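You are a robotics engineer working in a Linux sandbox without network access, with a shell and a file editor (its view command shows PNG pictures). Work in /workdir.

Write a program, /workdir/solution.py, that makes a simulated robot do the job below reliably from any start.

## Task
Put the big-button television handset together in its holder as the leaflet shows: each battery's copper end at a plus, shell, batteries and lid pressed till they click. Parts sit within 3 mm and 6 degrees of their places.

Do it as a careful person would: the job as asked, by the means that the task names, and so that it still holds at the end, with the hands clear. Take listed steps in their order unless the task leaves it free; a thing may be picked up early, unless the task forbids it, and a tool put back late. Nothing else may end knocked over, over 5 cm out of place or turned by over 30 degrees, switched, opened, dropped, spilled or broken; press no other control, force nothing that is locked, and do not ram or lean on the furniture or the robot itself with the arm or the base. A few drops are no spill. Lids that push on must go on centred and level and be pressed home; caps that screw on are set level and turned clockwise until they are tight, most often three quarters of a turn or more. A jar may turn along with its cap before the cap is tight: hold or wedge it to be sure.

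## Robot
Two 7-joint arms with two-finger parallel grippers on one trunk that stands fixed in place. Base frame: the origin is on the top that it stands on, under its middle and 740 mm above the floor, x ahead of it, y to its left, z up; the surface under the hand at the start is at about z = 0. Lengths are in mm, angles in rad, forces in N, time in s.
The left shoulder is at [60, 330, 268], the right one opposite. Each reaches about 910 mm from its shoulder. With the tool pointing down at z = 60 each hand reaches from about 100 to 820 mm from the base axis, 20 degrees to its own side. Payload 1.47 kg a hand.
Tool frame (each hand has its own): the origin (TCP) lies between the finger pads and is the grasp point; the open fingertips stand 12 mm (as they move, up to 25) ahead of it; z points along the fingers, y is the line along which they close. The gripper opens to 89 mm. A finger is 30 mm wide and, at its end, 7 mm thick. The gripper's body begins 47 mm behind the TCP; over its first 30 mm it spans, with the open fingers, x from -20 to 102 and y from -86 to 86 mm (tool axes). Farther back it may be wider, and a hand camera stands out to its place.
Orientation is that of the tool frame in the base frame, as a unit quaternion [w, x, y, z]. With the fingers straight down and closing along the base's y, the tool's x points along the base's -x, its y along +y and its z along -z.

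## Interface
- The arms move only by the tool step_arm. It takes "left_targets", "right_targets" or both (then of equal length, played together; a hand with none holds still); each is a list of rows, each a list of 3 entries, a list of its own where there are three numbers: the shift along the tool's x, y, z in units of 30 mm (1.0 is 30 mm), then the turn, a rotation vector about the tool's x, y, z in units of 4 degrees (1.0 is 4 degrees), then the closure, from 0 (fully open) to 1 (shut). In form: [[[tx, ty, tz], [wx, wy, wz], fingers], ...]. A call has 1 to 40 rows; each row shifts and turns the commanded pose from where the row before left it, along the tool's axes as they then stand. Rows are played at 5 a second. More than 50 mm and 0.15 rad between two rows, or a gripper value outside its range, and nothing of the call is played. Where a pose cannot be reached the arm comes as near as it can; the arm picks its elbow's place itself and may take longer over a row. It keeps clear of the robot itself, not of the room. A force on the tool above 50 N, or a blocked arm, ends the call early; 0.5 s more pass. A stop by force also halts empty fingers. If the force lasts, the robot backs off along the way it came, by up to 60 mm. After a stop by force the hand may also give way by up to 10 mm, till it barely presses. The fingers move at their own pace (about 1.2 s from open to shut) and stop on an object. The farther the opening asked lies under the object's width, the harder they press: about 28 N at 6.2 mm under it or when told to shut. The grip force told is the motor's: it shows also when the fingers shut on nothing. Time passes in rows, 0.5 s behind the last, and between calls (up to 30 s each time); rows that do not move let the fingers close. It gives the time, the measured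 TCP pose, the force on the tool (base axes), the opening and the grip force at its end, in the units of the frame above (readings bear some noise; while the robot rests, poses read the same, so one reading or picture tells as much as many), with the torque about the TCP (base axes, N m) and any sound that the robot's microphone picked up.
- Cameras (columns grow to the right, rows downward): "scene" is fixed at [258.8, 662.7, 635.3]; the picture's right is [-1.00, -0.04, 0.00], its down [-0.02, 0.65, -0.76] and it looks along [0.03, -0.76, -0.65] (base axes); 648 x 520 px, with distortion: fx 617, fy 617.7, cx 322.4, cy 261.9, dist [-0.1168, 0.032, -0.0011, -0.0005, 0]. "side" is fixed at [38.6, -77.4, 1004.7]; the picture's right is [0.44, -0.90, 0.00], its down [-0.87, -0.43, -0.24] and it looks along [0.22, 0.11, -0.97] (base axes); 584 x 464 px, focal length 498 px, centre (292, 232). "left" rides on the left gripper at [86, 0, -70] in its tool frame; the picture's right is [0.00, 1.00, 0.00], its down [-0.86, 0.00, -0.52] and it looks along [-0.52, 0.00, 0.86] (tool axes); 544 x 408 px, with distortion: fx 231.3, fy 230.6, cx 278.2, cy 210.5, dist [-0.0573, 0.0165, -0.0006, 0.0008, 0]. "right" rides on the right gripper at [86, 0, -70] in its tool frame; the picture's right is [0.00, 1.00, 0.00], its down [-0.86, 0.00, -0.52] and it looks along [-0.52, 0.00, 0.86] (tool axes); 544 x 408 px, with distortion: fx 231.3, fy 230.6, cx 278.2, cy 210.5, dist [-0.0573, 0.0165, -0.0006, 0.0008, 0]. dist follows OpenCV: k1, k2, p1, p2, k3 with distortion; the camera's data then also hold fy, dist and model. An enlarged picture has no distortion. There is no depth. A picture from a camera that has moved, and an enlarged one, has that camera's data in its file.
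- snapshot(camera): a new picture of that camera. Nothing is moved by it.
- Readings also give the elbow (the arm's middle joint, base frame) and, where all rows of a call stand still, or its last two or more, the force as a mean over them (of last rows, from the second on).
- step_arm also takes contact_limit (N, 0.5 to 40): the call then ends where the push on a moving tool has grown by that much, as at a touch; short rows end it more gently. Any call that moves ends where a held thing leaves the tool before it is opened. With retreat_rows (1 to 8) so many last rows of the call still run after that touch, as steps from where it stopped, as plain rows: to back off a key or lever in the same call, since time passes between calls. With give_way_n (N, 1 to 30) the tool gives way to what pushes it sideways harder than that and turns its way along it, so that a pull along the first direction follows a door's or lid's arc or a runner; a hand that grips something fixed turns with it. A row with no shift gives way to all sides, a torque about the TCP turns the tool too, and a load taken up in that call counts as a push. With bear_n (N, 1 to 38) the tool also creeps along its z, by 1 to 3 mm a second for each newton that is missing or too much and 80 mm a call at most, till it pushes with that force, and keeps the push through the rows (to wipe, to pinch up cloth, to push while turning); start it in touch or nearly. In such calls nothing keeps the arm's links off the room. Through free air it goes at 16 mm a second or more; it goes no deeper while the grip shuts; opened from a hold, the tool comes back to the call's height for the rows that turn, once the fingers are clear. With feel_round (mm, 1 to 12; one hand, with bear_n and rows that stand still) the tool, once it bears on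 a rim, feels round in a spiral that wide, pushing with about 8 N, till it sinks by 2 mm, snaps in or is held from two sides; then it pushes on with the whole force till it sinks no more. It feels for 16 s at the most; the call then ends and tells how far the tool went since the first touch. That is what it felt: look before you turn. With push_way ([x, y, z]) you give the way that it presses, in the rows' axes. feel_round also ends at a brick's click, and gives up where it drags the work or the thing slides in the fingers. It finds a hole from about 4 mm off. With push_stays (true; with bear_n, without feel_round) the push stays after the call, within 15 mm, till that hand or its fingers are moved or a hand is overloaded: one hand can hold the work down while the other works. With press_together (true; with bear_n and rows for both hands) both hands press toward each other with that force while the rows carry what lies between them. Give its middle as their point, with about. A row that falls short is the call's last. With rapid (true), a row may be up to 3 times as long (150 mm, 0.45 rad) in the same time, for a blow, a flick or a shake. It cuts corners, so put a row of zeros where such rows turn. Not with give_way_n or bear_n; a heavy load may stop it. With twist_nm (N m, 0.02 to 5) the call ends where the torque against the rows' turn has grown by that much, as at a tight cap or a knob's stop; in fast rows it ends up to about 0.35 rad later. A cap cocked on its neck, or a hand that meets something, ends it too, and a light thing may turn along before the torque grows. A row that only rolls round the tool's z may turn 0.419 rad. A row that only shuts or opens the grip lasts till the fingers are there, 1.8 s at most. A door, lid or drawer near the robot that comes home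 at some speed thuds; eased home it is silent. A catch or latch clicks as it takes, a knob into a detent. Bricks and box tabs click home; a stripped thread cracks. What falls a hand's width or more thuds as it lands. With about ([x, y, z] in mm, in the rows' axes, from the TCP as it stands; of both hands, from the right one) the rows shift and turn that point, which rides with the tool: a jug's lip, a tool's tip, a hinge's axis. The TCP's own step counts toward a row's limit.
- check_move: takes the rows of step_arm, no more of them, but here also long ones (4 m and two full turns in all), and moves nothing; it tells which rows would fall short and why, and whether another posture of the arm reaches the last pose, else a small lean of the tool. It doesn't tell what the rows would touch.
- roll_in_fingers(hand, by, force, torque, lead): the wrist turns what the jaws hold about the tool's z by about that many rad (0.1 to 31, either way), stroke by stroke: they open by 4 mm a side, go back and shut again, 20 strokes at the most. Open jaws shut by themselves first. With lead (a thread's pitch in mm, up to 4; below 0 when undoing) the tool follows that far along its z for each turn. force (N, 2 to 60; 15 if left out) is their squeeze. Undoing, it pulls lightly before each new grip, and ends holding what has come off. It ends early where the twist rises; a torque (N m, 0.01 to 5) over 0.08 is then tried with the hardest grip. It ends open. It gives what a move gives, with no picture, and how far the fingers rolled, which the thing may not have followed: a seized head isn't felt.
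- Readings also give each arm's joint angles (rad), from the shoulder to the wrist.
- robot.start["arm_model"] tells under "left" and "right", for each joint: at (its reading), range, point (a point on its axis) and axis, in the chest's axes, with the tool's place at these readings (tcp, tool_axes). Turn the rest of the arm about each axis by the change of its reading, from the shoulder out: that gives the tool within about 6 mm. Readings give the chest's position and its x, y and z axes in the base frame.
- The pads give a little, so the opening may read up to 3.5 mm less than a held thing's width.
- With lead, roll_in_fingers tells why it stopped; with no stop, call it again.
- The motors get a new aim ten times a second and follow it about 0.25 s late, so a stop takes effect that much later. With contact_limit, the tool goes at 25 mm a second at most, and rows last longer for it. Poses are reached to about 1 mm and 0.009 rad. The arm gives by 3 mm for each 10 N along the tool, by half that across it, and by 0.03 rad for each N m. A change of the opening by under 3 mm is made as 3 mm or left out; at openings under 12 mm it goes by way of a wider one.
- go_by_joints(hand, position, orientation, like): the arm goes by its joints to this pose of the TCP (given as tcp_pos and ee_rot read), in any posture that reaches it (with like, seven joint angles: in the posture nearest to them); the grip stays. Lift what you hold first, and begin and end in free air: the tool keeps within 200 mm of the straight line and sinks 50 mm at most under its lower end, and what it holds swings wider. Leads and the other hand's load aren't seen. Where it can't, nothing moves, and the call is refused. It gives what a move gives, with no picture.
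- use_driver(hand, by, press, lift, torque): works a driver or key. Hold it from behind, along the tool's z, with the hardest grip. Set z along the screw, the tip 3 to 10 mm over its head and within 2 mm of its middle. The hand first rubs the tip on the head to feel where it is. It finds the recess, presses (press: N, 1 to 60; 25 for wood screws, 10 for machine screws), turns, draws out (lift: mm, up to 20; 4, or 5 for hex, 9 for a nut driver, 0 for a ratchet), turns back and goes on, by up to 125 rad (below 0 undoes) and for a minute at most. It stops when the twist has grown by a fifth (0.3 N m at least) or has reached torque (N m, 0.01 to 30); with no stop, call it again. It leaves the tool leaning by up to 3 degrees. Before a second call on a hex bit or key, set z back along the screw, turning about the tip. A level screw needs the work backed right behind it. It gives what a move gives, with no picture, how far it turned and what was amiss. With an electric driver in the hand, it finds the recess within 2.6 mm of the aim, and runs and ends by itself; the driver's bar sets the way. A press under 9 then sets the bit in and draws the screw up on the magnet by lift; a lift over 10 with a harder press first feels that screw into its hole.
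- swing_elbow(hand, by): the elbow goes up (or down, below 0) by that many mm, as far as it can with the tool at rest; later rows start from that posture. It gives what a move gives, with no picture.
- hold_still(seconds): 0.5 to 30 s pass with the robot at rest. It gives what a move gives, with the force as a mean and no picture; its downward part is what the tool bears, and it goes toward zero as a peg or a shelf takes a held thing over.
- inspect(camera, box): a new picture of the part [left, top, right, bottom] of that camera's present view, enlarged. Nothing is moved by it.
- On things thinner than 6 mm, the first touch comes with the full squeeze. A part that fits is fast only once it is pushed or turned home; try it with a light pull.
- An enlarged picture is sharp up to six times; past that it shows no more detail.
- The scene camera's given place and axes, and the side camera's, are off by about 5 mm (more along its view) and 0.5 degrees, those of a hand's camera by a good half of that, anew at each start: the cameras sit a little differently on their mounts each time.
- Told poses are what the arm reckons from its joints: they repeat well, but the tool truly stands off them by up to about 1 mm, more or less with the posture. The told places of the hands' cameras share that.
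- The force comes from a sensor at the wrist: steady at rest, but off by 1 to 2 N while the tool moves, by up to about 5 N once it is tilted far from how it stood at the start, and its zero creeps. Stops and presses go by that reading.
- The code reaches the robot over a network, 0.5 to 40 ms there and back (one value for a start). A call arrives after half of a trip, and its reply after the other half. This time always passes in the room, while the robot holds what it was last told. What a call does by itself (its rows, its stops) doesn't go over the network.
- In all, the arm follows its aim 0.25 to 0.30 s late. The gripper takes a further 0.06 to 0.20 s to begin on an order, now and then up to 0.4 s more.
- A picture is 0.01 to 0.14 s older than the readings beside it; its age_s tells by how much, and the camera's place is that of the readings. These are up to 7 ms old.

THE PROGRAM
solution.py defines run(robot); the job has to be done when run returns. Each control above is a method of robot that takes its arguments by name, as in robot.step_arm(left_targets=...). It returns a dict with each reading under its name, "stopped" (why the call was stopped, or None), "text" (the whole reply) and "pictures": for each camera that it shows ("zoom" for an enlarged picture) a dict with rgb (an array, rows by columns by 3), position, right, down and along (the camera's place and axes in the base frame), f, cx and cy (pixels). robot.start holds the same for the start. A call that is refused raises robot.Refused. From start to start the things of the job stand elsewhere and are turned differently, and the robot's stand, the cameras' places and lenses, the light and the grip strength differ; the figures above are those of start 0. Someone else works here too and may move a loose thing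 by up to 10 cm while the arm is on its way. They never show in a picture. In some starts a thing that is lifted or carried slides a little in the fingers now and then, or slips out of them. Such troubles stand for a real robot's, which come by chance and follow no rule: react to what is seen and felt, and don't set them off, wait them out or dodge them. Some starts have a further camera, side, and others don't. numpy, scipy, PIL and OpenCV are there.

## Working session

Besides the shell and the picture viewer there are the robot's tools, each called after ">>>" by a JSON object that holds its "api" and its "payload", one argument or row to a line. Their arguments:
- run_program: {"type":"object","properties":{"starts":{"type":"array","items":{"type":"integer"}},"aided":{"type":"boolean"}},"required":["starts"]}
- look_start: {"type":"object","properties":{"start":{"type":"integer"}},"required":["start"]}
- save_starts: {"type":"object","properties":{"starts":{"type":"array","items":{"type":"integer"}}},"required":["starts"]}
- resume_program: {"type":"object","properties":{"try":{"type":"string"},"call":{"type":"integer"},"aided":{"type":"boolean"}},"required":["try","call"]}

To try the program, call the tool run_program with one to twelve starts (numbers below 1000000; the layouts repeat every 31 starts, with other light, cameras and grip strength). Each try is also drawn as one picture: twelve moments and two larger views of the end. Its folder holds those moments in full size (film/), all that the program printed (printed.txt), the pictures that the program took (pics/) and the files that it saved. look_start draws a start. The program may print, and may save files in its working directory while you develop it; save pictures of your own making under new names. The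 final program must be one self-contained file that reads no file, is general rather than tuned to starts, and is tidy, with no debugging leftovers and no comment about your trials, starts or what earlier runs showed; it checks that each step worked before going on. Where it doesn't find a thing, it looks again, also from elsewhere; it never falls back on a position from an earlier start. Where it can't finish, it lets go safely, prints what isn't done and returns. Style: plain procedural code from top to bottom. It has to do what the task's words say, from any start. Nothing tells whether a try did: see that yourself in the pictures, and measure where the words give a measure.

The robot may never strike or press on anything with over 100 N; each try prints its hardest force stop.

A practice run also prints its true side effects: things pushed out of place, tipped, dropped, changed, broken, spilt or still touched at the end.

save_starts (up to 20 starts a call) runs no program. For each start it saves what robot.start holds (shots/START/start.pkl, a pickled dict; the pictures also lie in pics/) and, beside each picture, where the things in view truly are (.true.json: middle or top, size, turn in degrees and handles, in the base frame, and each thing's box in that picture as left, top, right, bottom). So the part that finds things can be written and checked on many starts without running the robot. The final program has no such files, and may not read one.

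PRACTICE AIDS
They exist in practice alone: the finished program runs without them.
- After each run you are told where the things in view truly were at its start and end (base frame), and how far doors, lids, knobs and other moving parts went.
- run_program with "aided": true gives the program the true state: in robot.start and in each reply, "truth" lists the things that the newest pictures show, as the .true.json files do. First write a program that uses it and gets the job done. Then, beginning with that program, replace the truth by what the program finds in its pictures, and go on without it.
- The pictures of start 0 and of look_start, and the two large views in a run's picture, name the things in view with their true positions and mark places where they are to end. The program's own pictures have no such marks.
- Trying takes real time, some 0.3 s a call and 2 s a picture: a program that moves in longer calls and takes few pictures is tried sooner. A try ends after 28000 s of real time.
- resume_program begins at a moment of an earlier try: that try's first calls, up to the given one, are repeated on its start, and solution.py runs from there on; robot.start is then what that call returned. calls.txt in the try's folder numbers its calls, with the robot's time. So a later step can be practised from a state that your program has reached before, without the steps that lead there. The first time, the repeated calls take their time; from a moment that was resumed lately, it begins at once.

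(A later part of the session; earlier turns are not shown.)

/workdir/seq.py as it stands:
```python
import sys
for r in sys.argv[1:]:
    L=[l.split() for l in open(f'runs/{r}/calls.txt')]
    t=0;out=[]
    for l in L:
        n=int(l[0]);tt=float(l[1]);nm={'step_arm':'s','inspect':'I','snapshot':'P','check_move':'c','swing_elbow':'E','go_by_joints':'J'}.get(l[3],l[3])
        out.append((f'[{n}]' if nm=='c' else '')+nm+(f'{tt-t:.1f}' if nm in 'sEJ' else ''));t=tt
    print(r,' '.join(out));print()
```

```bash
cd /workdir; cat src/e_find.py src/x_debug.py; cat rs.py lg.sh mk.sh; python seq.py 096_start226 | tail -60
```

```text
# ---------------------------------------------------------------- finding things

def height_of(part):
    """The height in its own frame at which a part shows its colour."""
    return 0.0 if part.model is BATTERY else min(part.model[0].top + 2, 20)


def on_level(view, pixels, z):
    """The points at height z that the view shows at these pixels."""
    matrix = np.vstack([np.c_[np.diag(view.focal), view.centre], (0, 0, 1)])
    lens = np.zeros(5) if view.dist is None else np.array(view.dist, float)
    rays = cv2.undistortPoints(np.array(pixels, float).reshape(-1, 1, 2), matrix, lens)[:, 0]
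    rays = np.c_[rays, np.ones(len(rays))] @ view.pose[:3, :3].T
    return view.pose[:3, 3] + rays * ((z - view.pose[2, 3]) / np.minimum(rays[:, 2:], -0.05))


def in_work_area(view, point):
    """Whether a point lies on the table before the leaflet and is not behind the fingers or the robot's mast."""
    for model, frame in [*view.in_front, (MAST, np.eye(4))]:
        if hidden(apply(inv(frame), [point]), apply(inv(frame), view.pose[:3, 3]), model)[0]:
            return False
    if job.bench is None:
        return norm(point) < 1000
    if min(norm(point[:2] - column) for column in SHOULDER.values()) < 75:
        return False
    x, y, _ = apply(inv(job.bench), point)
    return -460 < x < 400 and -380 < y < (330 if x < -200 else 175 if x < 245 else 135)


def colour_masks(view, part):
    """Where the view has about the part's colour, at several thresholds; the grey parts are a little bluish."""
    white = np.median(view.smooth[:250].reshape(-1, 3), 0).astype(np.float32)
    hue, saturation, value = cv2.split(cv2.cvtColor(view.rgb / white, cv2.COLOR_RGB2HSV))
    if part.colour is not None:
        near = abs(wrap(hue - part.colour[0])) < (28 if part.model is BOARD else 13)
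        return [near & (saturation > share * part.colour[1]) for share in (0.3, 0.5, 0.75, 0.9)]
    bands = [(0, high) for high in (0.45, 0.55, 0.65, 0.75)]
    if part.trail:
        bands += [(low, low + 0.33) for low in (0.3, 0.37, 0.44, 0.52, 0.6)]
    red, _, blue = cv2.split(view.smooth / white)
    shades = [(low < value) & (value < high) for low, high in bands]
    shades += [(blue > ratio * red) & (blue < 0.9) for ratio in (1.07, 1.14)]
    return [(saturation < 0.28) & shade for shade in shades]


def has_colour(view, part, frame):
    """Whether the view shows a small part's colour where that part would be."""
    points, _, tints = visible_edges(view, part.model, frame)
    inside = (points[(tints != WOOD).any(1)] + (0, 0, height_of(part))) / 2
    columns, rows = project(view, apply(frame, inside)).astype(int).T
    return len(points) > 30 and np.any(colour_masks(view, part), 0)[rows, columns].mean() > 0.5


def patches(view, part):
    """Frames of the patches in the view that have about the part's colour and size, the likeliest first."""
    found, astray = [], bool(part.trail)
    thinnest = 1 + 2 * (part.patch[1] // 20) * astray
    for mask in colour_masks(view, part):
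        mask = cv2.morphologyEx(mask.astype(np.uint8), cv2.MORPH_OPEN, np.ones((thinnest, thinnest)))
        for contour in cv2.findContours(mask, cv2.RETR_LIST, cv2.CHAIN_APPROX_SIMPLE)[0]:
            if cv2.contourArea(contour, True) < -6:
                outline = on_level(view, contour, part.rest + height_of(part))[:, :2].astype(np.float32)
                centre, size, angle = cv2.minAreaRect(outline)
                misfit = abs((np.sort(size)[::-1] - part.patch) / (9 + 0.14 * part.patch)).max()
                filled = cv2.contourArea(outline) / (size[0] * size[1] + 1)
                if misfit < 1 + 0.6 * astray and filled > 0.55 and in_work_area(view, np.array([*centre, part.rest])):
                    found.append((misfit - filled, pose((*centre, part.rest), angle + 90 * (size[0] < size[1]))))
    frames = []
    for misfit, frame in sorted(found, key=lambda entry: entry[0]):
        if all(norm(frame[:3, 3] - other[:3, 3]) > 9 for other in frames):
            frames.append(frame)
    return frames


def along_sight(picture, point, z):
    """The point at height z that the picture shows in the same spot as the given one."""
    eye = picture.pose[:3, 3]
    return eye + (point - eye) * (z - eye[2]) / (point[2] - eye[2])


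def lying(picture, part, frame, z, roll=0.0, pitch=0.0):
    """The frame of a part that shows where the given one does, but lies at that height and tilt."""
    middle = (0, 0, height_of(part))
    tilted = pose(along_sight(picture, apply(frame, middle), z + middle[2]), yaw_of(frame), pitch)
    return tilted @ twist(turn=(np.radians(roll), 0, 0)) @ inv(pose(middle))


def plain_lies(picture, part, frame):
    """The ways in which a part that is laid out or set down may lie, each with its freedom."""
    ways = [(z, 0) for z in {part.rest, part.foot}]
    if part.model is BATTERY:
        ways += [(13.25, 0), (9.9, 12.7), (9.9, -12.7)]
    depth = 5 if part is job.shell else 0.15
    return [(lying(picture, part, frame, z, 0, slope), (5, 5, depth + bool(slope), 0.01, 0.1 + bool(slope), 10))
            for z, slope in ways]


def stray_lies(picture, part, frame):
    """The ways in which a part that has fallen may lie, each with its freedom."""
    roll, pitch = np.minimum(900 / part.patch[::-1], 25) * (part.model is not BATTERY, 1)
    tilts = set(product((0, roll, -roll), (0, pitch, -pitch)))
    if part.button:
        tilts |= {(180, 0), *[tilt for angle in (68, -68, 120, -120) for tilt in ((angle, 0), (0, angle))]}
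        levels = (0, 19)
    else:
        tilts |= {(2 * roll, 0), (-2 * roll, 0), (0, 2 * pitch), (0, -2 * pitch)}
        levels = (0, 12, 24, 42) if job.back.seated else (0, 12, 24)
    frames = [frame] + [lying(picture, part, frame, part.foot + z, *tilt) for z, tilt in product(levels, tilts)]
    return [(frame, (6, 6, 10, roll + 0.01, pitch, 15)) for frame in frames]


def match(pictures, part, frame, turns, span):
    """The best fit of a part that lies within span mm of the frame, turned about so far; gives frame and share."""
    def likeliest(lies):
        found = []
        for lie, freedom in lies(pictures[0], part, frame):
            middle = pose(apply(lie, (0, 0, height_of(part))))
            frames = [middle @ pose(yaw=turn) @ inv(middle) @ lie for turn in turns]
            found.append((*search(pictures[0], part.model, frames, span), freedom))
        return sorted(found, key=lambda entry: -entry[1])[:14]

    fits = [fit(pictures, part.model, found, freedom, 2.2) for found, _, freedom in likeliest(plain_lies)]
    for found, _, freedom in likeliest(stray_lies) if part.trail else []:
        found, _ = fit(pictures, part.model, found, freedom, 2.2 + 0.02 * part.patch[0])
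        found, share = fit(pictures, part.model, found, freedom, 2.2)
        fits.append((found, share - 0.05))
    return max(fits, key=lambda entry: entry[1])


def identify(view, part, patch, slack=0):
    """Fits the part to an enlarged picture of a patch, or of what lies near it; gives its frame and share."""
    span = 7 + 0.02 * part.patch[0] + slack
    picture = enlarge(view, apply(patch, (0, 0, height_of(part))), 1.2 * part.patch[0] + 26 + 2 * span)
    turns = range(0, part.symmetry, 10)
    if part.model is BATTERY and not slack:
        return max((match([picture], part, patch @ pose(yaw=turn) @ pose((5, 0, 0)), range(-12, 13, 4), span)
                    for turn in (0, 180)), key=lambda entry: entry[1])
    if not (part.button or part.model is BATTERY):
        skews = range(-15, 16, 3) if slack else range(-6, 7, 2)
        turns = [turn + skew for turn in range(0, part.symmetry, 180) for skew in skews]
    return match([picture], part, patch, turns, span)

# ======== development only
import pickle,time,sys
np.set_printoptions(precision=2,suppress=True,linewidth=170)
_log=open('log.txt','w'); _n=[0]; _calls=[0]
def log(*a): print(f"[{_calls[0]} {job.now['time_s']:.0f}s]",*a,file=_log,flush=True)
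def fs(f):
    return f"({f[0,3]:.2f},{f[1,3]:.2f},{f[2,3]:.2f} y{yaw_of(f):.2f} t{np.degrees(np.arcsin(f[2,0])):.1f},{np.degrees(np.arcsin(f[2,1])):.1f})"
def fb(f): return fs(f if job.bench is None else inv(job.bench)@f)
_fit=fit; _quiet=[False]; _slid=[]
def _show(who,pictures,model,frame,f,sh,extra=None):
    _n[0]+=1
    name=next((k for k,v in globals().items() if v is model),'shell')
    log(f'fit#{_n[0]}',who,name,f'{sh:.2f}',fb(f),'d',fs(inv(frame)@f))
    ims=[]
    for p in pictures:
        im=(np.clip(p.rgb[:,:,::-1]/255*1.3,0,1)**0.7*255).astype(np.uint8).copy()
        pts=visible_edges(p,model,f)[0]
        for u in project(p,apply(f,pts)): cv2.circle(im,tuple(np.round(u*4).astype(int).tolist()),3,(0,255,255),-1,cv2.LINE_AA,2)
        ims.append(im)
    if extra is not None: pickle.dump(([{**{k:v for k,v in vars(p).items() if k not in('smooth','rgb')},'png':cv2.imencode('.png',p.rgb)[1]} for p in pictures],name,model,frame,extra,f,job.bench,tool(job.hand or 'left')),open(f'fit{_n[0]:03d}.pkl','wb'))
    cv2.imwrite(f'fit{_n[0]:03d}.jpg',np.hstack(ims))
def fit(pictures,model,frame,freedom,reach=1.5):
    f,sh=_fit(pictures,model,frame,freedom,reach)
    if sys._getframe(1).f_code.co_name=='<genexpr>' and sys._getframe(2).f_code.co_name=='sits_well': _slid.append(round(sh,2)); len(_slid)==4 and (log('slid',_slid),_slid.clear())
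    elif not _quiet[0]: _show(sys._getframe(1).f_code.co_name,pictures,model,frame,f,sh,(freedom,reach) if SAVE else None)
    return f,sh
_match=match
def match(pictures,part,frame,turns,span):
    _quiet[0]=True; f,sh=_match(pictures,part,frame,turns,span); _quiet[0]=False
    _show(sys._getframe(1).f_code.co_name.replace('<genexpr>','identify')+'*'*bool(part.trail),pictures,part.model,frame,f,sh,(part.name,list(turns),span,job.back.seated) if part.trail or SAVE else None)
    return f,sh
class _Robot:
    def __init__(s,r): s.r=r; s.start=r.start; s.Refused=r.Refused
    def __getattr__(s,k):
        def f(**a):
            r=getattr(s.r,k)(**a); _calls[0]+=1
            if k not in('inspect','snapshot','check_move'):
                h=a.get('hand') or ('left' if 'left_targets' in a else 'right' if 'right_targets' in a else job.hand); job.now.update(r)
                o={x:y for x,y in a.items() if 'targets' not in x}
                ex={x:y for x,y in r.items() if not x.startswith(('left','right','chest','head','stop')) and x not in('text','pictures','time_s','stopped','truth')}
                fr=sys._getframe(1); names=[]
                while fr and len(names)<5: names.append(fr.f_code.co_name); fr=fr.f_back
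                log(k[:4],h[0],'/'.join(n for n in names if n not in('call','play','w'))[:24],len(a.get(h+'_targets',[])),fb(tool(h)),'F',np.round(r[h+'_force'],1),'o',r[h+'_opening'],"J%.1f,%.1f,%.1f"%tuple(r[h+'_joint angles'][:3]),o or '',(r['stopped'] or '').split('; the comm')[0],str(ex or '').replace('\n',' '))
            return r
        return f
def _wrap(name):
    g=globals()[name]
    def w(*a,**k):
        if name=='pick_up' and not a[0].tipping: save_state()
        r=g(*a,**k)
        if name=='go' and not r: log('GO FAILED',a[0],fb(a[1]),'at',fb(tool(a[0])),np.round(job.now[a[0]+'_joint angles'],2))
        if name=='calibrate' and a[0] in job.mount: m=job.mount[a[0]]; log('mount',m[0][:3,3],np.degrees(turn_of(m[0])),round(m[1],4),'bench',fs(job.bench))
        if name=='plan': log('==== plan',a[0].name,job.hand,a[0].turn,a[0].slant,'TIP' if a[0].tipping else 'TRAIL' if a[0].trail else '',fb(a[0].place))
        if name in('locate','grasp','sits_well','lower_in','shows_seated') and not r:
            log('!!!! FAILED',name,a[0].name); say(name[:4],a[0])
        if name=='go' and not r and not QUIET: print(_calls[0],'go',str(job.now['stopped']).split('): ')[-1][4:16],end='; ')
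        if name=='drag': say('drag',a[0])
        if name=='set_down': say('tip' if a[0].tipping else 'down',a[0])
        return r
    globals()[name]=w
def save_state():
    fv={k:{a:(b if a not in('rgb','smooth') else getattr(b,'shape',b)) for a,b in vars(v).items()} for k,v in job.first_views.items()}
    pickle.dump(dict(mount=job.mount,closure=job.closure,aim=job.aim,bench=job.bench,hand=job.hand,le=job.leaflet_end,fv=fv,parts=[{k:getattr(p,k) for k in('place','seated','seat','trail','failed','way','barred')} for p in [job.shell]+job.parts]),open(f'state{_calls[0]:04d}.pkl','wb'))
def load_state(robot,S):
    job.robot,job.now=robot,dict(robot.start)
    job.shell=thing("front shell", HOLES, None, (196, 56), spots=[(-45, 0), (45, 0)]); job.parts=handset_parts(job.shell)
    job.back=job.parts[9]; job.clicks=0; job.load=None; job.leaflet_end=S.get('le',-300)
    for k in('mount','closure','aim','bench','hand'): setattr(job,k,S[k])
    job.first_views={k:SimpleNamespace(**{**v,'rgb':np.zeros(v['rgb'],np.uint8)}) for k,v in S['fv'].items()}
    for p,d in zip([job.shell]+job.parts,S['parts']): vars(p).update(d); p.failed=list(p.failed); p.barred=list(p.barred)
SAVE=False; QUIET=False
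def say(what,part): print(what,end=' ') if QUIET else print(_calls[0],what,part.name.replace(' button',''),end='; ')
for _k in('go','calibrate','plan','pick_up','locate','grasp','sits_well','lower_in','shows_seated','set_down','drag'): _wrap(_k)
_pa=plus_ahead
def plus_ahead(p,s):
    r=_pa(p,s); log('plus',r); cv2.imwrite('plus.jpg',p.rgb[:,:,::-1]); return r
_ir=in_reach
def in_reach(h,g,*a):
    r=_ir(h,g,*a)
    if not r: log('no reach',sys._getframe(1).f_code.co_name,h,fb(g))
    return r
_hc=has_colour
def has_colour(v,p,f):
    r=_hc(v,p,f)
    if not r: log('no colour',p.name,fb(f))
    return r
_run=run
def run(robot): _run(_Robot(robot))
"""rs.py RUN CALL [body.py]: build a solution that resumes from a saved state"""
import sys,base64,subprocess,glob
run,call=sys.argv[1],int(sys.argv[2])
S=base64.b64encode(open(max(f for f in glob.glob(f"runs/{run}/state*.pkl") if int(f[-8:-4])<=call),"rb").read()).decode()
body=open(sys.argv[3]).read() if len(sys.argv)>3 else ''
open('/tmp/extra.py','w').write(f'''
import base64
def begin(robot):
    load_state(robot,pickle.loads(base64.b64decode("{S}")))
    _calls[0]={call}; job.now.setdefault('time_s',0); call("hold_still",seconds=0.5)
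def find_holder(): pass
def calibrate_hands(): pass
_as0=assemble
def assemble(part):
    if not part.seated: _as0(part)
_cb=check_buttons; _rm=read_marks
def check_buttons(b):
    if not job.parts[8].seated and not SKIP: _cb(b)
def read_marks(b):
    if not SKIP or not READ: _rm(b)
SKIP=False; READ=False
'''+body)
subprocess.run(['./mk.sh','/tmp/extra.py'])
#!/bin/bash
# lg.sh run from to [width]
awk -v a=$2 -v b=$3 '/^\[/{split(substr($1,2),x," "); n=x[1]+0} n>=a&&n<=b&&/^\[/' runs/$1/log.txt | sed -E "s/step //; s/\{.contact_limit.: 4(.0)?\}//; s/stopped in row ([0-9]+) \([a-z]+ hand\): the force on the tool changed.*/TOUCH \1/; s/\/assem[a-z]*//; s/ +/ /g" | cut -c1-${4:-150}
#!/bin/bash
cd /workdir; cat $(ls src/[a-w]*_*.py | LC_ALL=C sort) > clean.py
python - <<'PY'
import re
s = open('clean.py').read()
s = re.sub(r'\n+(# -{20,})', r'\n\n\n\1', s)
open('clean.py', 'w').write(s)
PY
if [ "$1" = clean ]; then cp clean.py solution.py; else cat clean.py src/x_debug.py $1 > solution.py; fi
python -c "import ast;ast.parse(open('solution.py').read())" && wc -l clean.py
096_start226 I E1.2 s4.4 s2.2 P I I I s3.0 I I s4.2 I I s2.7 I I s4.0 E2.0 s3.9 I I E1.8 s2.5 I I s4.3 I I s2.7 I I [33]c E1.2 s3.9 P I I I I I I I I I I I [48]c s1.5 P I I I E1.4 [55]c E0.8 s3.3 I s3.3 s1.4 E1.1 s2.8 I I s1.8 s1.6 s1.0 s1.0 s1.1 s1.4 s1.0 I [73]c s2.6 I s3.5 s1.3 E0.9 s3.4 I I s1.7 s1.2 s1.4 s1.0 I [87]c s2.2 I s3.3 s1.4 s3.8 I I s1.7 s1.0 s1.4 s1.0 I [100]c s2.4 I s3.3 s1.4 E1.1 s3.7 I I s1.6 s1.6 s1.0 s1.6 s1.5 s1.0 s1.6 s1.6 s1.0 s0.9 s1.0 s1.4 s1.0 I [123]c s2.4 I s3.5 s1.4 s3.4 I I s1.8 s1.5 s1.0 s1.6 s1.6 s1.0 s1.6 s1.6 s0.9 s1.7 s1.5 s1.0 s1.0 s1.2 s1.4 s1.0 I [148]c s1.6 I s3.4 s1.4 s2.6 I I s1.8 s1.0 s1.3 s1.0 I [161]c s1.6 I s3.3 s1.4 s2.2 I I s1.8 s1.2 s1.3 s1.2 I [174]c s1.6 I s3.3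 s1.4 s2.4 I I s1.7 s1.6 s0.9 s1.7 s1.6 s1.0 s1.2 s1.4 s0.9 I [192]c s3.9 I I I I I I I I [202]c s3.6 I I s1.9 I I s3.6 s1.4 s1.6 s1.4 s0.8 s1.2 s1.4 s0.9 I I [219]c s3.8 P I [223]c s1.8 I [226]c s3.8 s4.2 s1.7 s1.4 E0.9 s3.8 s0.7 s2.5 s1.5 s1.4 [237]c s2.0 I I s2.3 I I s3.4 s1.4 s3.4 I I s2.3 s0.9 s1.4 s1.0 I I [255]c s5.4 I I s3.1 I I s3.4 s1.9 s3.4 I I s2.6 s1.5 s8.3 s1.2 s1.3 s1.0 I I s2.1 s5.4 s3.5 s2.2 s2.2 s1.3 [281]c s3.8 I I [285]c s3.6 I s2.3 I E1.6 [291]c E0.9 s3.4 I s2.5 I s3.5 s1.4 [299]c s1.6 P I [303]c s1.6 I [306]c s3.4 s4.0 s1.3 [310]c E1.1 s3.8 P I [315]c s1.6 I [318]c s3.4 s4.0 s1.4 s1.5 s0.9 s0.8 s1.2 s1.4 [327]c s5.4 P I [331]c s1.6 I [334]c s3.4 s3.8 s1.4 [338]c s3.5 P I [342]c s1.5 I [345]c s1.4 s3.7 s1.4 [349]c s1.6 P I [353]c s1.6 I [356]c s6.0 s3.7 s1.3 [360]c E0.8 s1.6 P I [365]c E1.1 s1.6 I s8.8 s1.4 s3.0 s4.0 s1.4 [374]c s2.0 P I [378]c s1.6 I [381]c s3.6 s4.0 s1.4 [385]c s3.4 P I [389]c s1.6 I [392]c s3.6 s3.7 s1.4 s1.5 s0.9 s0.8 s1.1 s1.4 [401]c s5.2 P I [405]c s1.6 I [408]c s3.4 s4.1 s1.3 [412]c s3.4 P I [416]c s1.6 I [419]c s1.4 s3.8 s1.8 s1.4 s2.8 s0.8 s2.6 s1.2 s1.3 [429]c s3.4 I s1.7 I s3.6 s1.4 s2.7 I s1.5 s1.1 s1.4 s1.0 I s1.5 s1.0 s3.5 s2.2 s1.4 [448]c s1.0 I s6.9 I s5.3 s1.4 s1.6 s1.4 [457]c E1.5 s8.6 s3.6 P I [463]c E1.5 s3.4 I [467]c s7.6 s4.1 s1.2 s1.5 s3.0 s0.7 s2.7 s1.6 s1.4 [477]c s5.8 I s5.3 I s3.7 s1.2 s5.7 I s1.4 s1.6 s2.0 s1.3 s1.0 I [492]c s3.8 P I I [497]c s1.2 I [500]c s3.6 s4.2 s1.1 s1.5 s2.2 s0.7 s2.8 s1.6 s1.3 s1.2 s2.0 s3.6 s3.1 s1.4 [515]c s1.2 I s1.7 I s3.6 s1.4 s2.6 I s1.5 s1.5 s1.4 s1.0 I s1.5 s1.0 s3.5 s2.2 s1.4 [534]c s1.0 I s2.1 I s3.3 s1.9 s3.4 I s2.2 s1.5 s1.4 s0.9 I s1.8 s1.0 s3.3 s2.2 s1.4 s8.0
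```

```bash
cd /workdir; ./lg.sh 096_start226 281 432 170
```

```text
[282 359s] r go/look_down 16 (-50.87,19.98,112.56 y89.97 t-14.8,0.0) F [-0.1 1.2 0.2] o 88.3 J1.2,0.1,-0.3 
[283 359s] fit#103 measure_base BACK 0.93 (-0.10,-0.22,22.95 y-0.02 t-0.0,0.0) d (0.36,-0.73,-0.00 y-0.21 t-0.0,-0.0)
[283 359s] fit#104 measure_base BACK 0.93 (-0.10,-0.23,22.95 y-0.02 t-0.0,0.0) d (-0.14,-0.24,-0.00 y-0.22 t-0.0,-0.0)
[284 359s] plus 0.50513804
[284 359s] plus -0.4884873
[285 359s] ==== plan first battery right 0 (0, 0, 0) (191.37,-64.94,5.32 y1.21 t0.0,-0.0)
[286 362s] r go/hover 15 (-49.68,-7.72,93.46 y0.03 t0.1,-0.1) F [-0.5 0.6 0.1] o 59.6 J1.2,0.1,-0.4 
[287 362s] fit#105 measure_base BACK 0.95 (-0.06,0.34,22.95 y-0.02 t-0.0,0.0) d (0.04,0.56,0.00 y-0.00 t0.0,-0.0)
[287 362s] fit#106 measure_base BACK 0.95 (-0.06,0.36,22.95 y-0.01 t-0.0,0.0) d (0.04,0.07,0.00 y0.01 t0.0,-0.0)
[288 365s] r go/hover 8 (191.42,-64.89,62.56 y1.09 t0.2,0.0) F [-0.7 0.7 0.1] o 30.4 J0.9,-0.5,-0.6 
[289 365s] fit#107 locate BATTERY 0.77 (187.58,-60.86,13.27 y0.48 t-0.0,-0.0) d (-3.70,4.16,7.95 y-0.73 t-0.0,-0.0)
[290 366s] swin r straighten/plan/pick_up 0 (191.62,-64.89,62.26 y1.09 t-0.0,0.0) F [-0.6 0.8 0. ] o 30.4 J0.7,-0.5,-0.4 {'hand': 'right', 'by': 300} 
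[291 366s] ==== plan first battery right 270 (0, 0, 0) (187.58,-60.86,13.27 y0.48 t-0.0,-0.0)
[292 367s] swin r straighten/go/hover 0 (191.52,-64.79,62.46 y1.09 t-0.0,0.0) F [-0.6 0.9 0.1] o 30.4 J0.7,-0.5,-0.4 {'hand': 'right', 'by': 300} 
[293 371s] r go/hover 14 (-49.98,-7.82,91.86 y-90.15 t0.1,0.2) F [-0.6 0.6 -0.1] o 59.6 J0.9,0.1,0.0 
[294 371s] fit#108 measure_base BACK 0.78 (0.18,0.54,22.95 y0.07 t-0.0,0.0) d (0.24,0.20,-0.00 y0.09 t0.0,0.0)
[294 371s] fit#109 measure_base BACK 0.78 (0.18,0.54,22.95 y0.07 t-0.0,0.0) d (0.24,0.20,-0.00 y0.09 t0.0,0.0)
[295 373s] r go/hover 8 (188.21,-61.30,68.36 y-89.46 t-0.2,-0.1) F [-0.7 0.8 0.2] o 63.7 J0.6,-0.4,-0.2 
[296 373s] fit#110 locate BATTERY 0.78 (187.51,-60.73,13.29 y1.29 t-0.0,-0.0) d (-0.08,0.13,0.03 y0.81 t0.0,-0.0)
[297 377s] r creep/grasp 14 (187.10,-60.11,35.86 y-88.54 t-0.2,-0.2) F [-1. 0.4 1.1] o 50.4 J0.6,-0.3,-0.3 TOUCH 13
[297 377s] !!!! FAILED grasp first battery
[298 378s] r slide/lift/let_go 4 (187.31,-60.51,66.06 y-88.54 t-0.1,-0.1) F [-0.6 0.8 0.1] o 50.4 J0.6,-0.4,-0.2 
[300 380s] r go/look_down 5 (186.83,-37.41,196.36 y-89.99 t-14.7,0.4) F [-1.1 0.4 -0.3] o 88.3 J0.6,-0.4,-0.3 
[302 380s] fit#111 identify* BATTERY 0.63 (177.07,-61.95,10.77 y177.54 t4.1,-2.3) d (-1.11,-2.36,5.46 y-2.17 t4.1,-2.3)
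[302 380s] fit#112 identify* BATTERY 0.86 (187.59,-61.95,10.58 y1.51 t1.9,2.6) d (1.63,2.41,5.27 y1.81 t1.9,2.6)
[304 385s] r go/look_down 5 (188.27,-79.90,95.76 y-88.52 t-14.8,0.1) F [-1.1 0.5 -0.4] o 88.3 J0.7,-0.4,-0.3 
[305 385s] fit#113 identify* BATTERY 0.89 (188.25,-61.72,12.03 y1.88 t2.3,-0.0) d (-4.29,0.28,1.42 y0.45 t0.4,-2.6)
[305 385s] fit#114 identify* BATTERY 0.61 (178.12,-61.93,11.82 y-177.54 t-3.4,-2.0) d (4.42,-0.33,1.53 y0.96 t-1.5,0.5)
[306 385s] ==== plan first battery right 0 (0, 0, 0) TRAIL (188.25,-61.72,12.03 y1.88 t2.3,-0.0)
[307 393s] r go/hover 14 (187.41,-61.71,89.66 y1.90 t-2.2,-0.1) F [-0.7 0.6 -0.1] o 30.4 J0.8,-0.6,-0.5 
[308 397s] r creep/grasp 19 (187.31,-61.81,38.66 y1.90 t-2.2,-0.1) F [-0.8 1. 1. ] o 17.2 J0.9,-0.3,-0.5 TOUCH 17
[308 397s] !!!! FAILED grasp first battery
[309 398s] r slide/lift/let_go 4 (187.51,-62.20,68.86 y1.90 t-2.2,0.0) F [-0.6 0.7 -0.4] o 17.2 J0.8,-0.5,-0.5 
[311 399s] swin r straighten/go/look_down 0 (187.61,-62.30,68.56 y1.90 t-2.2,-0.1) F [-0.5 0.7 -0.2] o 17.2 J0.6,-0.4,-0.2 {'hand': 'right', 'by': 300} 
[312 403s] r go/look_down 16 (188.13,-38.00,196.36 y-90.02 t-15.1,0.1) F [-1.1 0.4 -0.4] o 88.3 J0.3,-0.4,-0.0 
[314 403s] fit#115 identify* BATTERY 0.60 (177.59,-62.43,10.37 y-178.78 t-1.8,-2.4) d (-1.29,-2.04,5.06 y1.48 t-1.8,-2.4)
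[314 403s] fit#116 identify* BATTERY 0.88 (187.78,-62.10,10.78 y1.43 t1.7,2.5) d (1.49,2.41,5.47 y1.69 t1.7,2.5)
[316 409s] r go/look_down 5 (188.27,-79.80,96.26 y-88.51 t-14.7,0.2) F [-1. 0.4 -0.3] o 88.3 J0.3,-0.4,0.0 
[317 409s] fit#117 identify* BATTERY 0.89 (188.15,-61.55,12.65 y3.10 t3.7,2.5) d (-4.56,0.62,1.84 y1.67 t2.0,0.0)
[317 409s] fit#118 identify* BATTERY 0.63 (177.99,-61.96,12.15 y-177.51 t-3.4,-2.0) d (4.75,-0.44,1.63 y1.07 t-1.7,0.5)
[318 409s] ==== plan first battery right 0 (0, 11, 0) TRAIL (188.15,-61.55,12.65 y3.10 t3.7,2.5)
[319 418s] r go/hover 14 (175.41,-62.75,89.46 y3.11 t-3.5,2.6) F [-0.6 0.6 -0.3] o 30.4 J0.6,-0.5,-0.1 
[320 422s] r creep/grasp 19 (175.42,-63.75,37.46 y3.11 t-3.6,2.5) F [-0.7 0.7 0.7] o 17.7 J0.6,-0.3,-0.1 TOUCH 17
[321 423s] r set_opening/holding/gras 1 (175.32,-63.45,38.56 y2.95 t-3.5,2.5) F [-1.6 0.2 3.1] o 9.7 J0.6,-0.3,-0.1 
[322 425s] r set_opening/holding/set_ 1 (175.22,-63.45,38.56 y3.11 t-3.5,2.5) F [-1.5 0.2 2.9] o 9.7 J0.6,-0.3,-0.1 
[323 426s] r go/set_down 11 (175.92,-64.04,73.86 y3.11 t-3.5,2.6) F [-0.4 0.5 0. ] o 0.0 J0.6,-0.5,-0.1 stopped in row 2 (right hand): the held thing left the tool 
[323 426s] GO FAILED right (48.78,-90.61,45.86 y3.10 t-0.0,-0.0) at (175.92,-64.04,73.86 y3.11 t-3.5,2.6) [ 0.58 -0.45 -0.1 2.98 -0.21 0.61 -0.96]
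[324 427s] r set_opening/holding/set_ 1 (175.72,-63.85,74.16 y3.11 t-3.5,2.6) F [-0.3 0.8 -0.2] o 0.0 J0.6,-0.5,-0.1 
[325 428s] r set_opening/let_go/set_d 1 (175.82,-63.85,74.06 y3.11 t-3.5,2.6) F [-0.3 0.8 -0.1] o 18.9 J0.6,-0.5,-0.1 
[326 429s] r slide/lift/let_go 4 (176.12,-64.24,103.86 y3.11 t-3.5,2.6) F [-0.2 0.8 -0.3] o 18.9 J0.6,-0.6,-0.1 
[328 435s] r go/look_down 24 (156.45,-45.31,195.96 y-90.08 t-15.2,-0.3) F [-1. 0.6 -0.5] o 88.3 J0.5,-0.4,-0.1 
[330 435s] fit#119 identify* BATTERY 0.62 (177.63,-62.60,9.97 y-179.87 t-1.8,-1.6) d (0.13,-2.09,4.66 y3.46 t-1.8,-1.6)
[330 435s] fit#120 identify* BATTERY 0.85 (187.84,-62.71,9.96 y0.24 t1.2,3.4) d (0.07,2.57,4.65 y3.58 t1.2,3.4)
[332 440s] r go/look_down 5 (188.18,-81.10,95.66 y-90.06 t-15.2,-0.2) F [-0.8 0.5 -0.3] o 88.3 J0.5,-0.4,-0.1 
[333 440s] fit#121 identify* BATTERY 0.91 (187.95,-61.79,12.14 y0.70 t1.9,-0.0) d (-4.85,1.05,2.12 y0.53 t0.7,-3.4)
[333 440s] fit#122 identify* BATTERY 0.63 (177.82,-61.80,11.97 y-178.81 t-3.1,0.0) d (4.98,-1.07,2.16 y1.02 t-1.9,3.4)
[334 440s] ==== plan first battery right 0 (0, 0, 0) TRAIL (187.95,-61.79,12.14 y0.70 t1.9,-0.0)
[335 448s] r go/hover 14 (186.91,-61.61,90.06 y1.01 t-2.0,0.1) F [-0.5 0.9 -0.2] o 29.9 J0.7,-0.5,-0.3 
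[336 452s] r creep/grasp 19 (186.71,-61.11,38.66 y0.85 t-1.9,-0.0) F [-0.7 0.6 0.5] o 17.2 J0.7,-0.3,-0.3 TOUCH 16
[336 452s] !!!! FAILED grasp first battery
[337 453s] r slide/lift/let_go 4 (187.01,-61.61,68.96 y0.85 t-2.0,0.1) F [-0.6 0.7 0. ] o 17.2 J0.7,-0.4,-0.3 
[339 457s] r go/look_down 15 (187.83,-37.60,196.56 y-90.29 t-14.9,-0.2) F [-1. 0.5 -0.5] o 88.8 J0.4,-0.4,-0.0 
[341 457s] fit#123 identify* BATTERY 0.58 (176.68,-61.78,11.18 y176.63 t4.0,-2.0) d (-0.63,-3.01,5.87 y-3.13 t4.0,-2.0)
[341 457s] fit#124 identify* BATTERY 0.87 (187.20,-61.96,10.99 y0.66 t1.9,2.1) d (1.16,2.88,5.68 y0.90 t1.9,2.1)
[343 462s] r go/look_down 5 (187.08,-80.71,95.76 y-89.35 t-14.8,-0.1) F [-1. 0.5 -0.3] o 88.8 J0.4,-0.4,-0.0 
[344 462s] fit#125 identify* BATTERY 0.88 (187.61,-61.83,11.92 y0.60 t1.7,2.1) d (-4.56,0.15,0.91 y-0.06 t-0.2,-0.0)
[344 462s] fit#126 identify* BATTERY 0.62 (177.50,-61.75,11.88 y-178.43 t-3.6,-2.1) d (4.66,-0.35,1.20 y0.91 t-1.7,0.0)
[345 462s] ==== plan first battery right 270 (0, 0, 0) TRAIL (187.61,-61.83,11.92 y0.60 t1.7,2.1)
[346 468s] r go/hover 4 (187.51,-63.00,87.56 y-89.60 t1.8,1.6) F [-0.6 0.8 -0.1] o 63.9 J0.4,-0.5,0.1 
[347 471s] r creep/grasp 19 (187.11,-62.51,36.46 y-89.15 t2.2,1.6) F [-0.6 0.8 0.2] o 50.8 J0.3,-0.3,0.1 TOUCH 16
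[347 471s] !!!! FAILED grasp first battery
[348 473s] r slide/lift/let_go 4 (186.82,-63.51,66.16 y-89.15 t2.2,1.6) F [-0.3 0.7 -0.5] o 50.8 J0.4,-0.4,0.1 
[350 474s] r go/look_down 5 (187.73,-38.40,196.66 y-90.14 t-15.1,0.0) F [-1.1 0.3 -0.7] o 88.8 J0.3,-0.4,-0.0 
[352 474s] fit#127 identify* BATTERY 0.64 (177.21,-62.24,10.48 y-179.61 t-2.2,-2.4) d (-0.93,-2.46,5.17 y0.76 t-2.2,-2.4)
[352 474s] fit#128 identify* BATTERY 0.90 (187.41,-62.09,10.92 y0.70 t2.0,2.3) d (1.13,2.68,5.61 y1.07 t2.0,2.3)
[354 480s] r go/look_down 5 (187.17,-80.01,95.86 y-89.66 t-14.8,0.2) F [-1. 0.3 -0.5] o 88.8 J0.4,-0.4,0.0 
[355 480s] fit#129 identify* BATTERY 0.89 (187.76,-61.55,12.55 y2.04 t3.8,0.6) d (-4.59,0.60,1.59 y1.40 t1.7,-1.7)
[355 480s] fit#130 identify* BATTERY 0.63 (177.58,-61.81,12.01 y-178.53 t-3.4,-2.1) d (4.78,-0.44,1.42 y0.78 t-1.4,0.2)
[356 480s] ==== plan first battery right 90 (0, 0, 0) TRAIL (187.76,-61.55,12.55 y2.04 t3.8,0.6)
[357 492s] r go/hover 27 (186.11,-61.31,88.36 y92.01 t-0.7,-3.8) F [-0.5 0.6 -0.2] o 63.9 J0.8,-0.5,-0.4 
[358 495s] r creep/grasp 18 (185.71,-62.21,37.76 y92.01 t-0.7,-3.7) F [-0.8 0.4 0.7] o 50.8 J0.8,-0.3,-0.5 TOUCH 16
[358 495s] !!!! FAILED grasp first battery
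[359 497s] r slide/lift/let_go 4 (186.21,-62.51,67.96 y92.02 t-0.4,-3.7) F [-0.7 0.5 -0.5] o 50.8 J0.8,-0.4,-0.5 
[361 498s] swin r straighten/go/look_down 0 (186.21,-62.51,67.86 y92.02 t-0.4,-3.7) F [-0.5 0.5 -0.6] o 50.8 J0.8,-0.4,-0.5 {'hand': 'right', 'by': 300} 
[362 499s] r go/look_down 5 (187.22,-5.61,189.16 y89.97 t15.1,-0.0) F [-1.2 0.5 -0.4] o 88.8 J0.9,-0.4,-0.6 
[364 499s] fit#131 identify* BATTERY 0.64 (177.50,-60.62,10.04 y178.93 t-3.3,-0.0) d (-0.16,-0.88,4.73 y-0.85 t-3.3,-0.0)
[364 499s] fit#132 identify* BATTERY 0.93 (187.68,-60.82,10.78 y-1.03 t3.1,0.0) d (0.35,0.72,5.47 y-0.82 t3.1,0.0)
[366 504s] swin r straighten/go/look_down 0 (187.32,-5.81,188.66 y89.98 t15.1,-0.1) F [-1.4 0.3 -0.8] o 88.8 J0.7,-0.3,-0.3 {'hand': 'right', 'by': 300} 
[367 506s] r go/look_down 5 (189.07,-21.50,88.66 y88.82 t0.1,-0.0) F [-0.8 0.7 -0.2] o 88.8 J0.6,-0.4,-0.3 
[368 506s] fit#133 identify* BATTERY 0.92 (187.22,-61.00,12.29 y-2.46 t3.7,-1.5) d (-5.37,-0.19,1.54 y-1.34 t0.6,-1.6)
[368 506s] fit#134 identify* BATTERY 0.65 (177.08,-60.61,11.80 y177.67 t-4.5,0.2) d (5.53,-0.01,1.60 y-1.28 t-1.4,0.3)
[369 515s] r set_opening/touch/drag 1 (188.97,-21.50,88.66 y88.82 t0.1,-0.0) F [-0.6 0.7 -0.3] o 0.0 J0.6,-0.4,-0.3 
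[370 516s] r go/touch 4 (187.01,-61.21,81.16 y72.48 t-0.1,0.1) F [-0.6 0.7 -0.2] o 0.0 J0.6,-0.5,-0.2 
[371 519s] r creep/touch/drag 15 (187.01,-60.61,42.76 y72.59 t0.1,-0.1) F [-0.6 0.7 -0.1] o 0.0 J0.6,-0.3,-0.2 TOUCH 12
[372 523s] r drag 17 (156.37,-79.71,41.26 y72.59 t0.1,-0.1) F [-0.6 0.7 -0.4] o 0.0 J0.7,-0.3,-0.1 {'bear_n': 4, 'give_way_n': 8} 
[373 524s] r slide/lift/drag 4 (156.67,-78.61,72.66 y72.59 t0.1,-0.0) F [-0.7 0.7 -0.6] o 0.0 J0.7,-0.5,-0.1 
[375 526s] r go/look_down 7 (171.25,-14.86,188.26 y90.00 t15.1,-0.3) F [-1.2 0.4 -0.7] o 88.8 J0.7,-0.3,-0.4 
[377 526s] fit#135 identify* BATTERY 0.69 (177.91,-60.31,10.69 y172.28 t1.1,1.0) d (0.59,0.05,5.38 y0.46 t1.1,1.0)
[377 526s] fit#136 identify* BATTERY 0.91 (188.01,-61.70,10.71 y-7.69 t-1.0,-1.0) d (-0.40,0.02,5.40 y0.48 t-1.0,-1.0)
[379 532s] r go/look_down 5 (193.18,-23.19,87.86 y82.29 t-0.0,0.0) F [-0.6 0.6 -0.3] o 88.8 J0.6,-0.4,-0.3 
[380 532s] fit#137 identify* BATTERY 0.91 (187.50,-62.16,12.56 y-9.83 t4.9,-1.4) d (-5.47,-0.56,1.83 y-2.14 t5.9,-0.4)
[380 532s] fit#138 identify* BATTERY 0.65 (177.48,-60.54,11.95 y170.72 t-4.4,0.9) d (5.61,0.28,1.06 y-1.59 t-5.4,-0.1)
[381 532s] ==== plan first battery right 0 (0, 11, 0) TRAIL (187.50,-62.16,12.56 y-9.83 t4.9,-1.4)
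[382 541s] r go/hover 15 (174.70,-59.25,88.46 y-10.00 t-4.9,-1.1) F [-0.4 0.3 -0.3] o 30.8 J0.4,-0.4,0.1 
[383 545s] r creep/grasp 19 (174.00,-59.45,37.46 y-10.00 t-4.9,-1.1) F [-0.6 -0.1 0.7] o 17.7 J0.4,-0.2,0.1 TOUCH 17
[383 545s] !!!! FAILED grasp first battery
[384 546s] r slide/lift/let_go 4 (174.00,-59.35,67.16 y-9.94 t-4.9,-1.6) F [-0.6 0.2 -0.5] o 17.9 J0.4,-0.3,0.1 
[386 550s] r go/look_down 14 (187.93,-37.90,196.96 y-89.92 t-15.3,0.0) F [-0.8 0.2 -0.8] o 88.8 J0.1,-0.4,0.2 
[388 550s] fit#139 identify* BATTERY 0.67 (177.46,-62.01,10.50 y171.83 t1.2,0.0) d (-0.27,-2.47,5.19 y-0.14 t1.2,0.0)
[388 550s] fit#140 identify* BATTERY 0.87 (187.58,-63.25,10.55 y-7.99 t-1.3,2.4) d (0.47,2.65,5.24 y0.04 t-1.3,2.4)
[390 556s] r go/look_down 5 (185.28,-80.91,95.46 y-97.87 t-15.0,0.2) F [-1.1 0.2 -0.5] o 88.8 J0.2,-0.4,0.2 
[391 556s] fit#141 identify* BATTERY 0.89 (187.88,-62.50,12.38 y-5.38 t3.0,-0.7) d (-4.85,0.86,1.80 y2.55 t4.2,-3.2)
[391 556s] fit#142 identify* BATTERY 0.60 (177.75,-61.45,12.00 y174.18 t-2.9,0.0) d (5.01,-0.47,1.20 y2.12 t-4.1,2.5)
[392 556s] ==== plan first battery right 0 (0, -11, 0) TRAIL (187.88,-62.50,12.38 y-5.38 t3.0,-0.7)
[393 565s] r go/hover 15 (198.11,-62.67,90.26 y-5.34 t-2.9,-0.9) F [-0.6 0.4 -0.3] o 30.4 J0.4,-0.5,0.0 
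[394 569s] r creep/grasp 18 (198.21,-62.27,38.66 y-5.34 t-2.9,-0.9) F [-0.5 0.4 0.4] o 17.2 J0.4,-0.3,0.0 TOUCH 16
[395 570s] r set_opening/holding/gras 1 (198.11,-62.17,39.16 y-5.34 t-2.9,-0.9) F [-0.8 0.3 1.7] o 9.2 J0.4,-0.3,0.0 
[396 572s] r set_opening/holding/set_ 1 (198.11,-62.17,39.16 y-5.34 t-2.9,-0.9) F [-0.5 0.4 1.7] o 9.2 J0.4,-0.3,0.0 
[397 572s] r go/set_down 11 (197.92,-63.47,72.66 y-5.34 t-2.8,-0.8) F [-0.4 0.2 -0.4] o 0.0 J0.4,-0.4,0.0 stopped in row 2 (right hand): the held thing left the tool 
[397 572s] GO FAILED right (71.53,-91.09,45.99 y-5.38 t-0.0,0.0) at (197.92,-63.47,72.66 y-5.34 t-2.8,-0.8) [ 0.4 -0.45 0. 2.97 -0.06 0.66 -1.02]
[398 573s] r set_opening/holding/set_ 1 (197.82,-63.27,72.46 y-5.34 t-2.9,-0.9) F [-0.4 0.3 -0.4] o 0.0 J0.4,-0.4,0.0 
[399 574s] r set_opening/let_go/set_d 1 (197.82,-63.27,72.46 y-5.34 t-2.9,-0.9) F [-0.4 0.4 -0.4] o 18.9 J0.4,-0.4,0.0 
[400 576s] r slide/lift/let_go 4 (197.92,-64.07,103.06 y-5.34 t-2.8,-0.8) F [-0.4 0.4 -0.4] o 18.9 J0.4,-0.6,0.0 
[402 581s] r go/look_down 23 (156.05,-45.61,196.56 y-89.95 t-14.9,-0.2) F [-1. 0.3 -0.5] o 88.8 J0.3,-0.4,0.1 
[404 581s] fit#143 identify* BATTERY 0.55 (178.55,-62.44,8.71 y173.03 t-3.2,0.0) d (0.40,-1.79,3.40 y1.35 t-3.2,0.0)
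[404 581s] fit#144 identify* BATTERY 0.78 (188.74,-63.98,8.59 y-6.67 t2.9,-0.0) d (-0.09,1.75,3.28 y1.66 t2.9,-0.0)
[406 587s] r go/look_down 5 (186.98,-82.51,93.36 y-96.74 t-14.8,-0.0) F [-0.8 0.2 -0.4] o 88.8 J0.3,-0.4,0.1 
[407 587s] fit#145 identify* BATTERY 0.88 (188.69,-62.49,12.53 y-5.91 t3.5,-0.1) d (-5.03,1.46,3.95 y0.76 t0.7,-0.0)
[407 587s] fit#146 identify* BATTERY 0.62 (178.59,-61.36,12.05 y173.66 t-3.4,-0.2) d (5.21,-1.42,3.98 y0.32 t-0.5,-0.2)
[408 587s] ==== plan first battery right 0 (0, 0, 0) TRAIL (188.69,-62.49,12.53 y-5.91 t3.5,-0.1)
[409 594s] r go/hover 14 (187.21,-62.61,89.66 y-5.80 t-3.5,-0.1) F [-0.3 0.6 -0.2] o 30.8 J0.5,-0.5,-0.1 
[410 598s] r creep/grasp 19 (186.91,-62.21,38.86 y-5.80 t-3.5,-0.1) F [-0.2 0.7 0.1] o 17.7 J0.5,-0.3,-0.1 TOUCH 17
[410 598s] !!!! FAILED grasp first battery
[411 599s] r slide/lift/let_go 4 (187.31,-62.81,68.96 y-5.80 t-3.5,-0.1) F [-0.3 0.4 -0.4] o 17.7 J0.5,-0.4,-0.1 
[413 603s] r go/look_down 14 (188.53,-38.50,196.86 y-90.14 t-14.9,0.0) F [-0.9 0.3 -0.7] o 88.8 J0.2,-0.4,0.1 
[415 603s] fit#147 identify* BATTERY 0.68 (177.92,-61.73,10.47 y170.99 t1.0,-0.0) d (-0.36,-2.97,5.15 y-1.77 t1.0,-0.0)
[415 603s] fit#148 identify* BATTERY 0.89 (188.02,-63.19,10.43 y-8.67 t-1.1,-0.0) d (0.56,2.79,5.12 y-1.42 t-1.1,-0.0)
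[417 608s] r go/look_down 5 (184.78,-81.11,95.66 y-98.58 t-14.7,0.1) F [-0.9 0.4 -0.4] o 88.8 J0.2,-0.4,0.1 
[418 608s] fit#149 identify* BATTERY 0.87 (188.61,-62.59,12.41 y-6.00 t3.3,1.5) d (-4.55,0.68,1.99 y2.70 t4.4,1.5)
[418 608s] fit#150 identify* BATTERY 0.61 (178.49,-61.45,11.93 y173.49 t-3.1,-1.4) d (4.71,-0.28,1.30 y2.19 t-4.2,-1.3)
[419 608s] ==== plan first battery right 270 (0, 0, 0) TRAIL (188.61,-62.59,12.41 y-6.00 t3.3,1.5)
[420 614s] r go/hover 4 (187.41,-62.61,88.06 y-96.04 t1.4,3.4) F [-0.4 0.6 -0.2] o 63.9 J0.2,-0.5,0.3 
[421 617s] r creep/grasp 18 (186.82,-63.71,34.86 y-96.04 t1.4,3.4) F [-0.3 0.3 0. ] o 50.8 J0.2,-0.3,0.3 TOUCH 17
[422 619s] r set_opening/holding/gras 1 (186.72,-63.51,35.16 y-96.04 t1.4,3.4) F [-0.4 0.6 0. ] o 44.9 J0.2,-0.3,0.3 
[423 620s] r set_opening/holding/set_ 1 (186.72,-63.51,35.16 y-96.04 t1.4,3.4) F [-0.5 0.5 0.2] o 44.9 J0.2,-0.3,0.3 
[424 623s] r go/set_down 11 (60.71,-91.34,43.06 y-95.99 t0.1,-0.0) F [-0.7 0.6 -0.1] o 44.9 J0.4,-0.1,0.5 
[425 624s] r set_opening/holding/set_ 1 (60.71,-91.14,43.26 y-95.99 t0.1,-0.0) F [-0.5 0.6 -0.1] o 44.9 J0.4,-0.1,0.5 
[426 627s] r creep/set_down 12 (60.31,-90.94,28.46 y-95.99 t0.1,-0.0) F [-0.4 0.7 0.4] o 44.9 J0.3,-0.1,0.5 TOUCH 10
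[427 628s] r set_opening/let_go/set_d 1 (60.31,-90.84,28.36 y-95.99 t-0.3,0.1) F [-0.3 0.7 -0.1] o 52.4 J0.3,-0.1,0.5 
[428 629s] r slide/lift/let_go 4 (60.81,-90.14,58.66 y-96.11 t-0.2,0.0) F [-0.5 0.7 -0.5] o 52.9 J0.4,-0.2,0.5 
[429 629s] ==== plan first battery right 0 (0, 0, 0) (60.39,-90.21,5.25 y-6.00 t0.0,0.0)
[430 633s] r go/hover 14 (-49.38,-6.62,94.46 y-0.13 t-0.0,-0.2) F [-0.5 0.7 0. ] o 59.6 J0.4,0.1,0.5 
[431 633s] fit#151 measure_base BACK 0.95 (-0.02,0.10,22.95 y0.02 t-0.0,0.0) d (-0.20,-0.44,-0.00 y-0.05 t0.0,0.0)
[431 633s] fit#152 measure_base BACK 0.95 (-0.01,0.09,22.95 y0.01 t-0.0,0.0) d (-0.20,0.05,-0.00 y-0.06 t0.0,0.0)
[432 634s] r go/hover 5 (60.21,-90.14,62.46 y-5.80 t0.2,-0.0) F [-0.2 0.6 0. ] o 30.4 J0.4,-0.2,0.5 
```

```bash
cd /workdir; ls runs/096_start226 | head -30; ls runs/096_start226 | wc -l; python - <<'E'
import cv2,numpy as np,glob
ims=[cv2.resize(cv2.imread(f'runs/096_start226/fit{n:03d}.jpg'),(480,480)) for n in (107,110,113,133,137,149)]
cv2.imwrite('v/x.jpg',np.vstack([np.hstack(ims[:3]),np.hstack(ims[3:])]))
E
```

```text
calls.txt
film
film.png
fit001.jpg
fit002.jpg
fit003.jpg
fit004.jpg
fit005.jpg
fit006.jpg
fit007.jpg
fit008.jpg
fit009.jpg
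fit010.jpg
fit011.jpg
fit012.jpg
fit013.jpg
fit014.jpg
fit015.jpg
fit016.jpg
fit017.jpg
fit018.jpg
fit019.jpg
fit020.jpg
fit021.jpg
fit022.jpg
fit023.jpg
fit024.jpg
fit025.jpg
fit026.jpg
fit027.jpg
273
```

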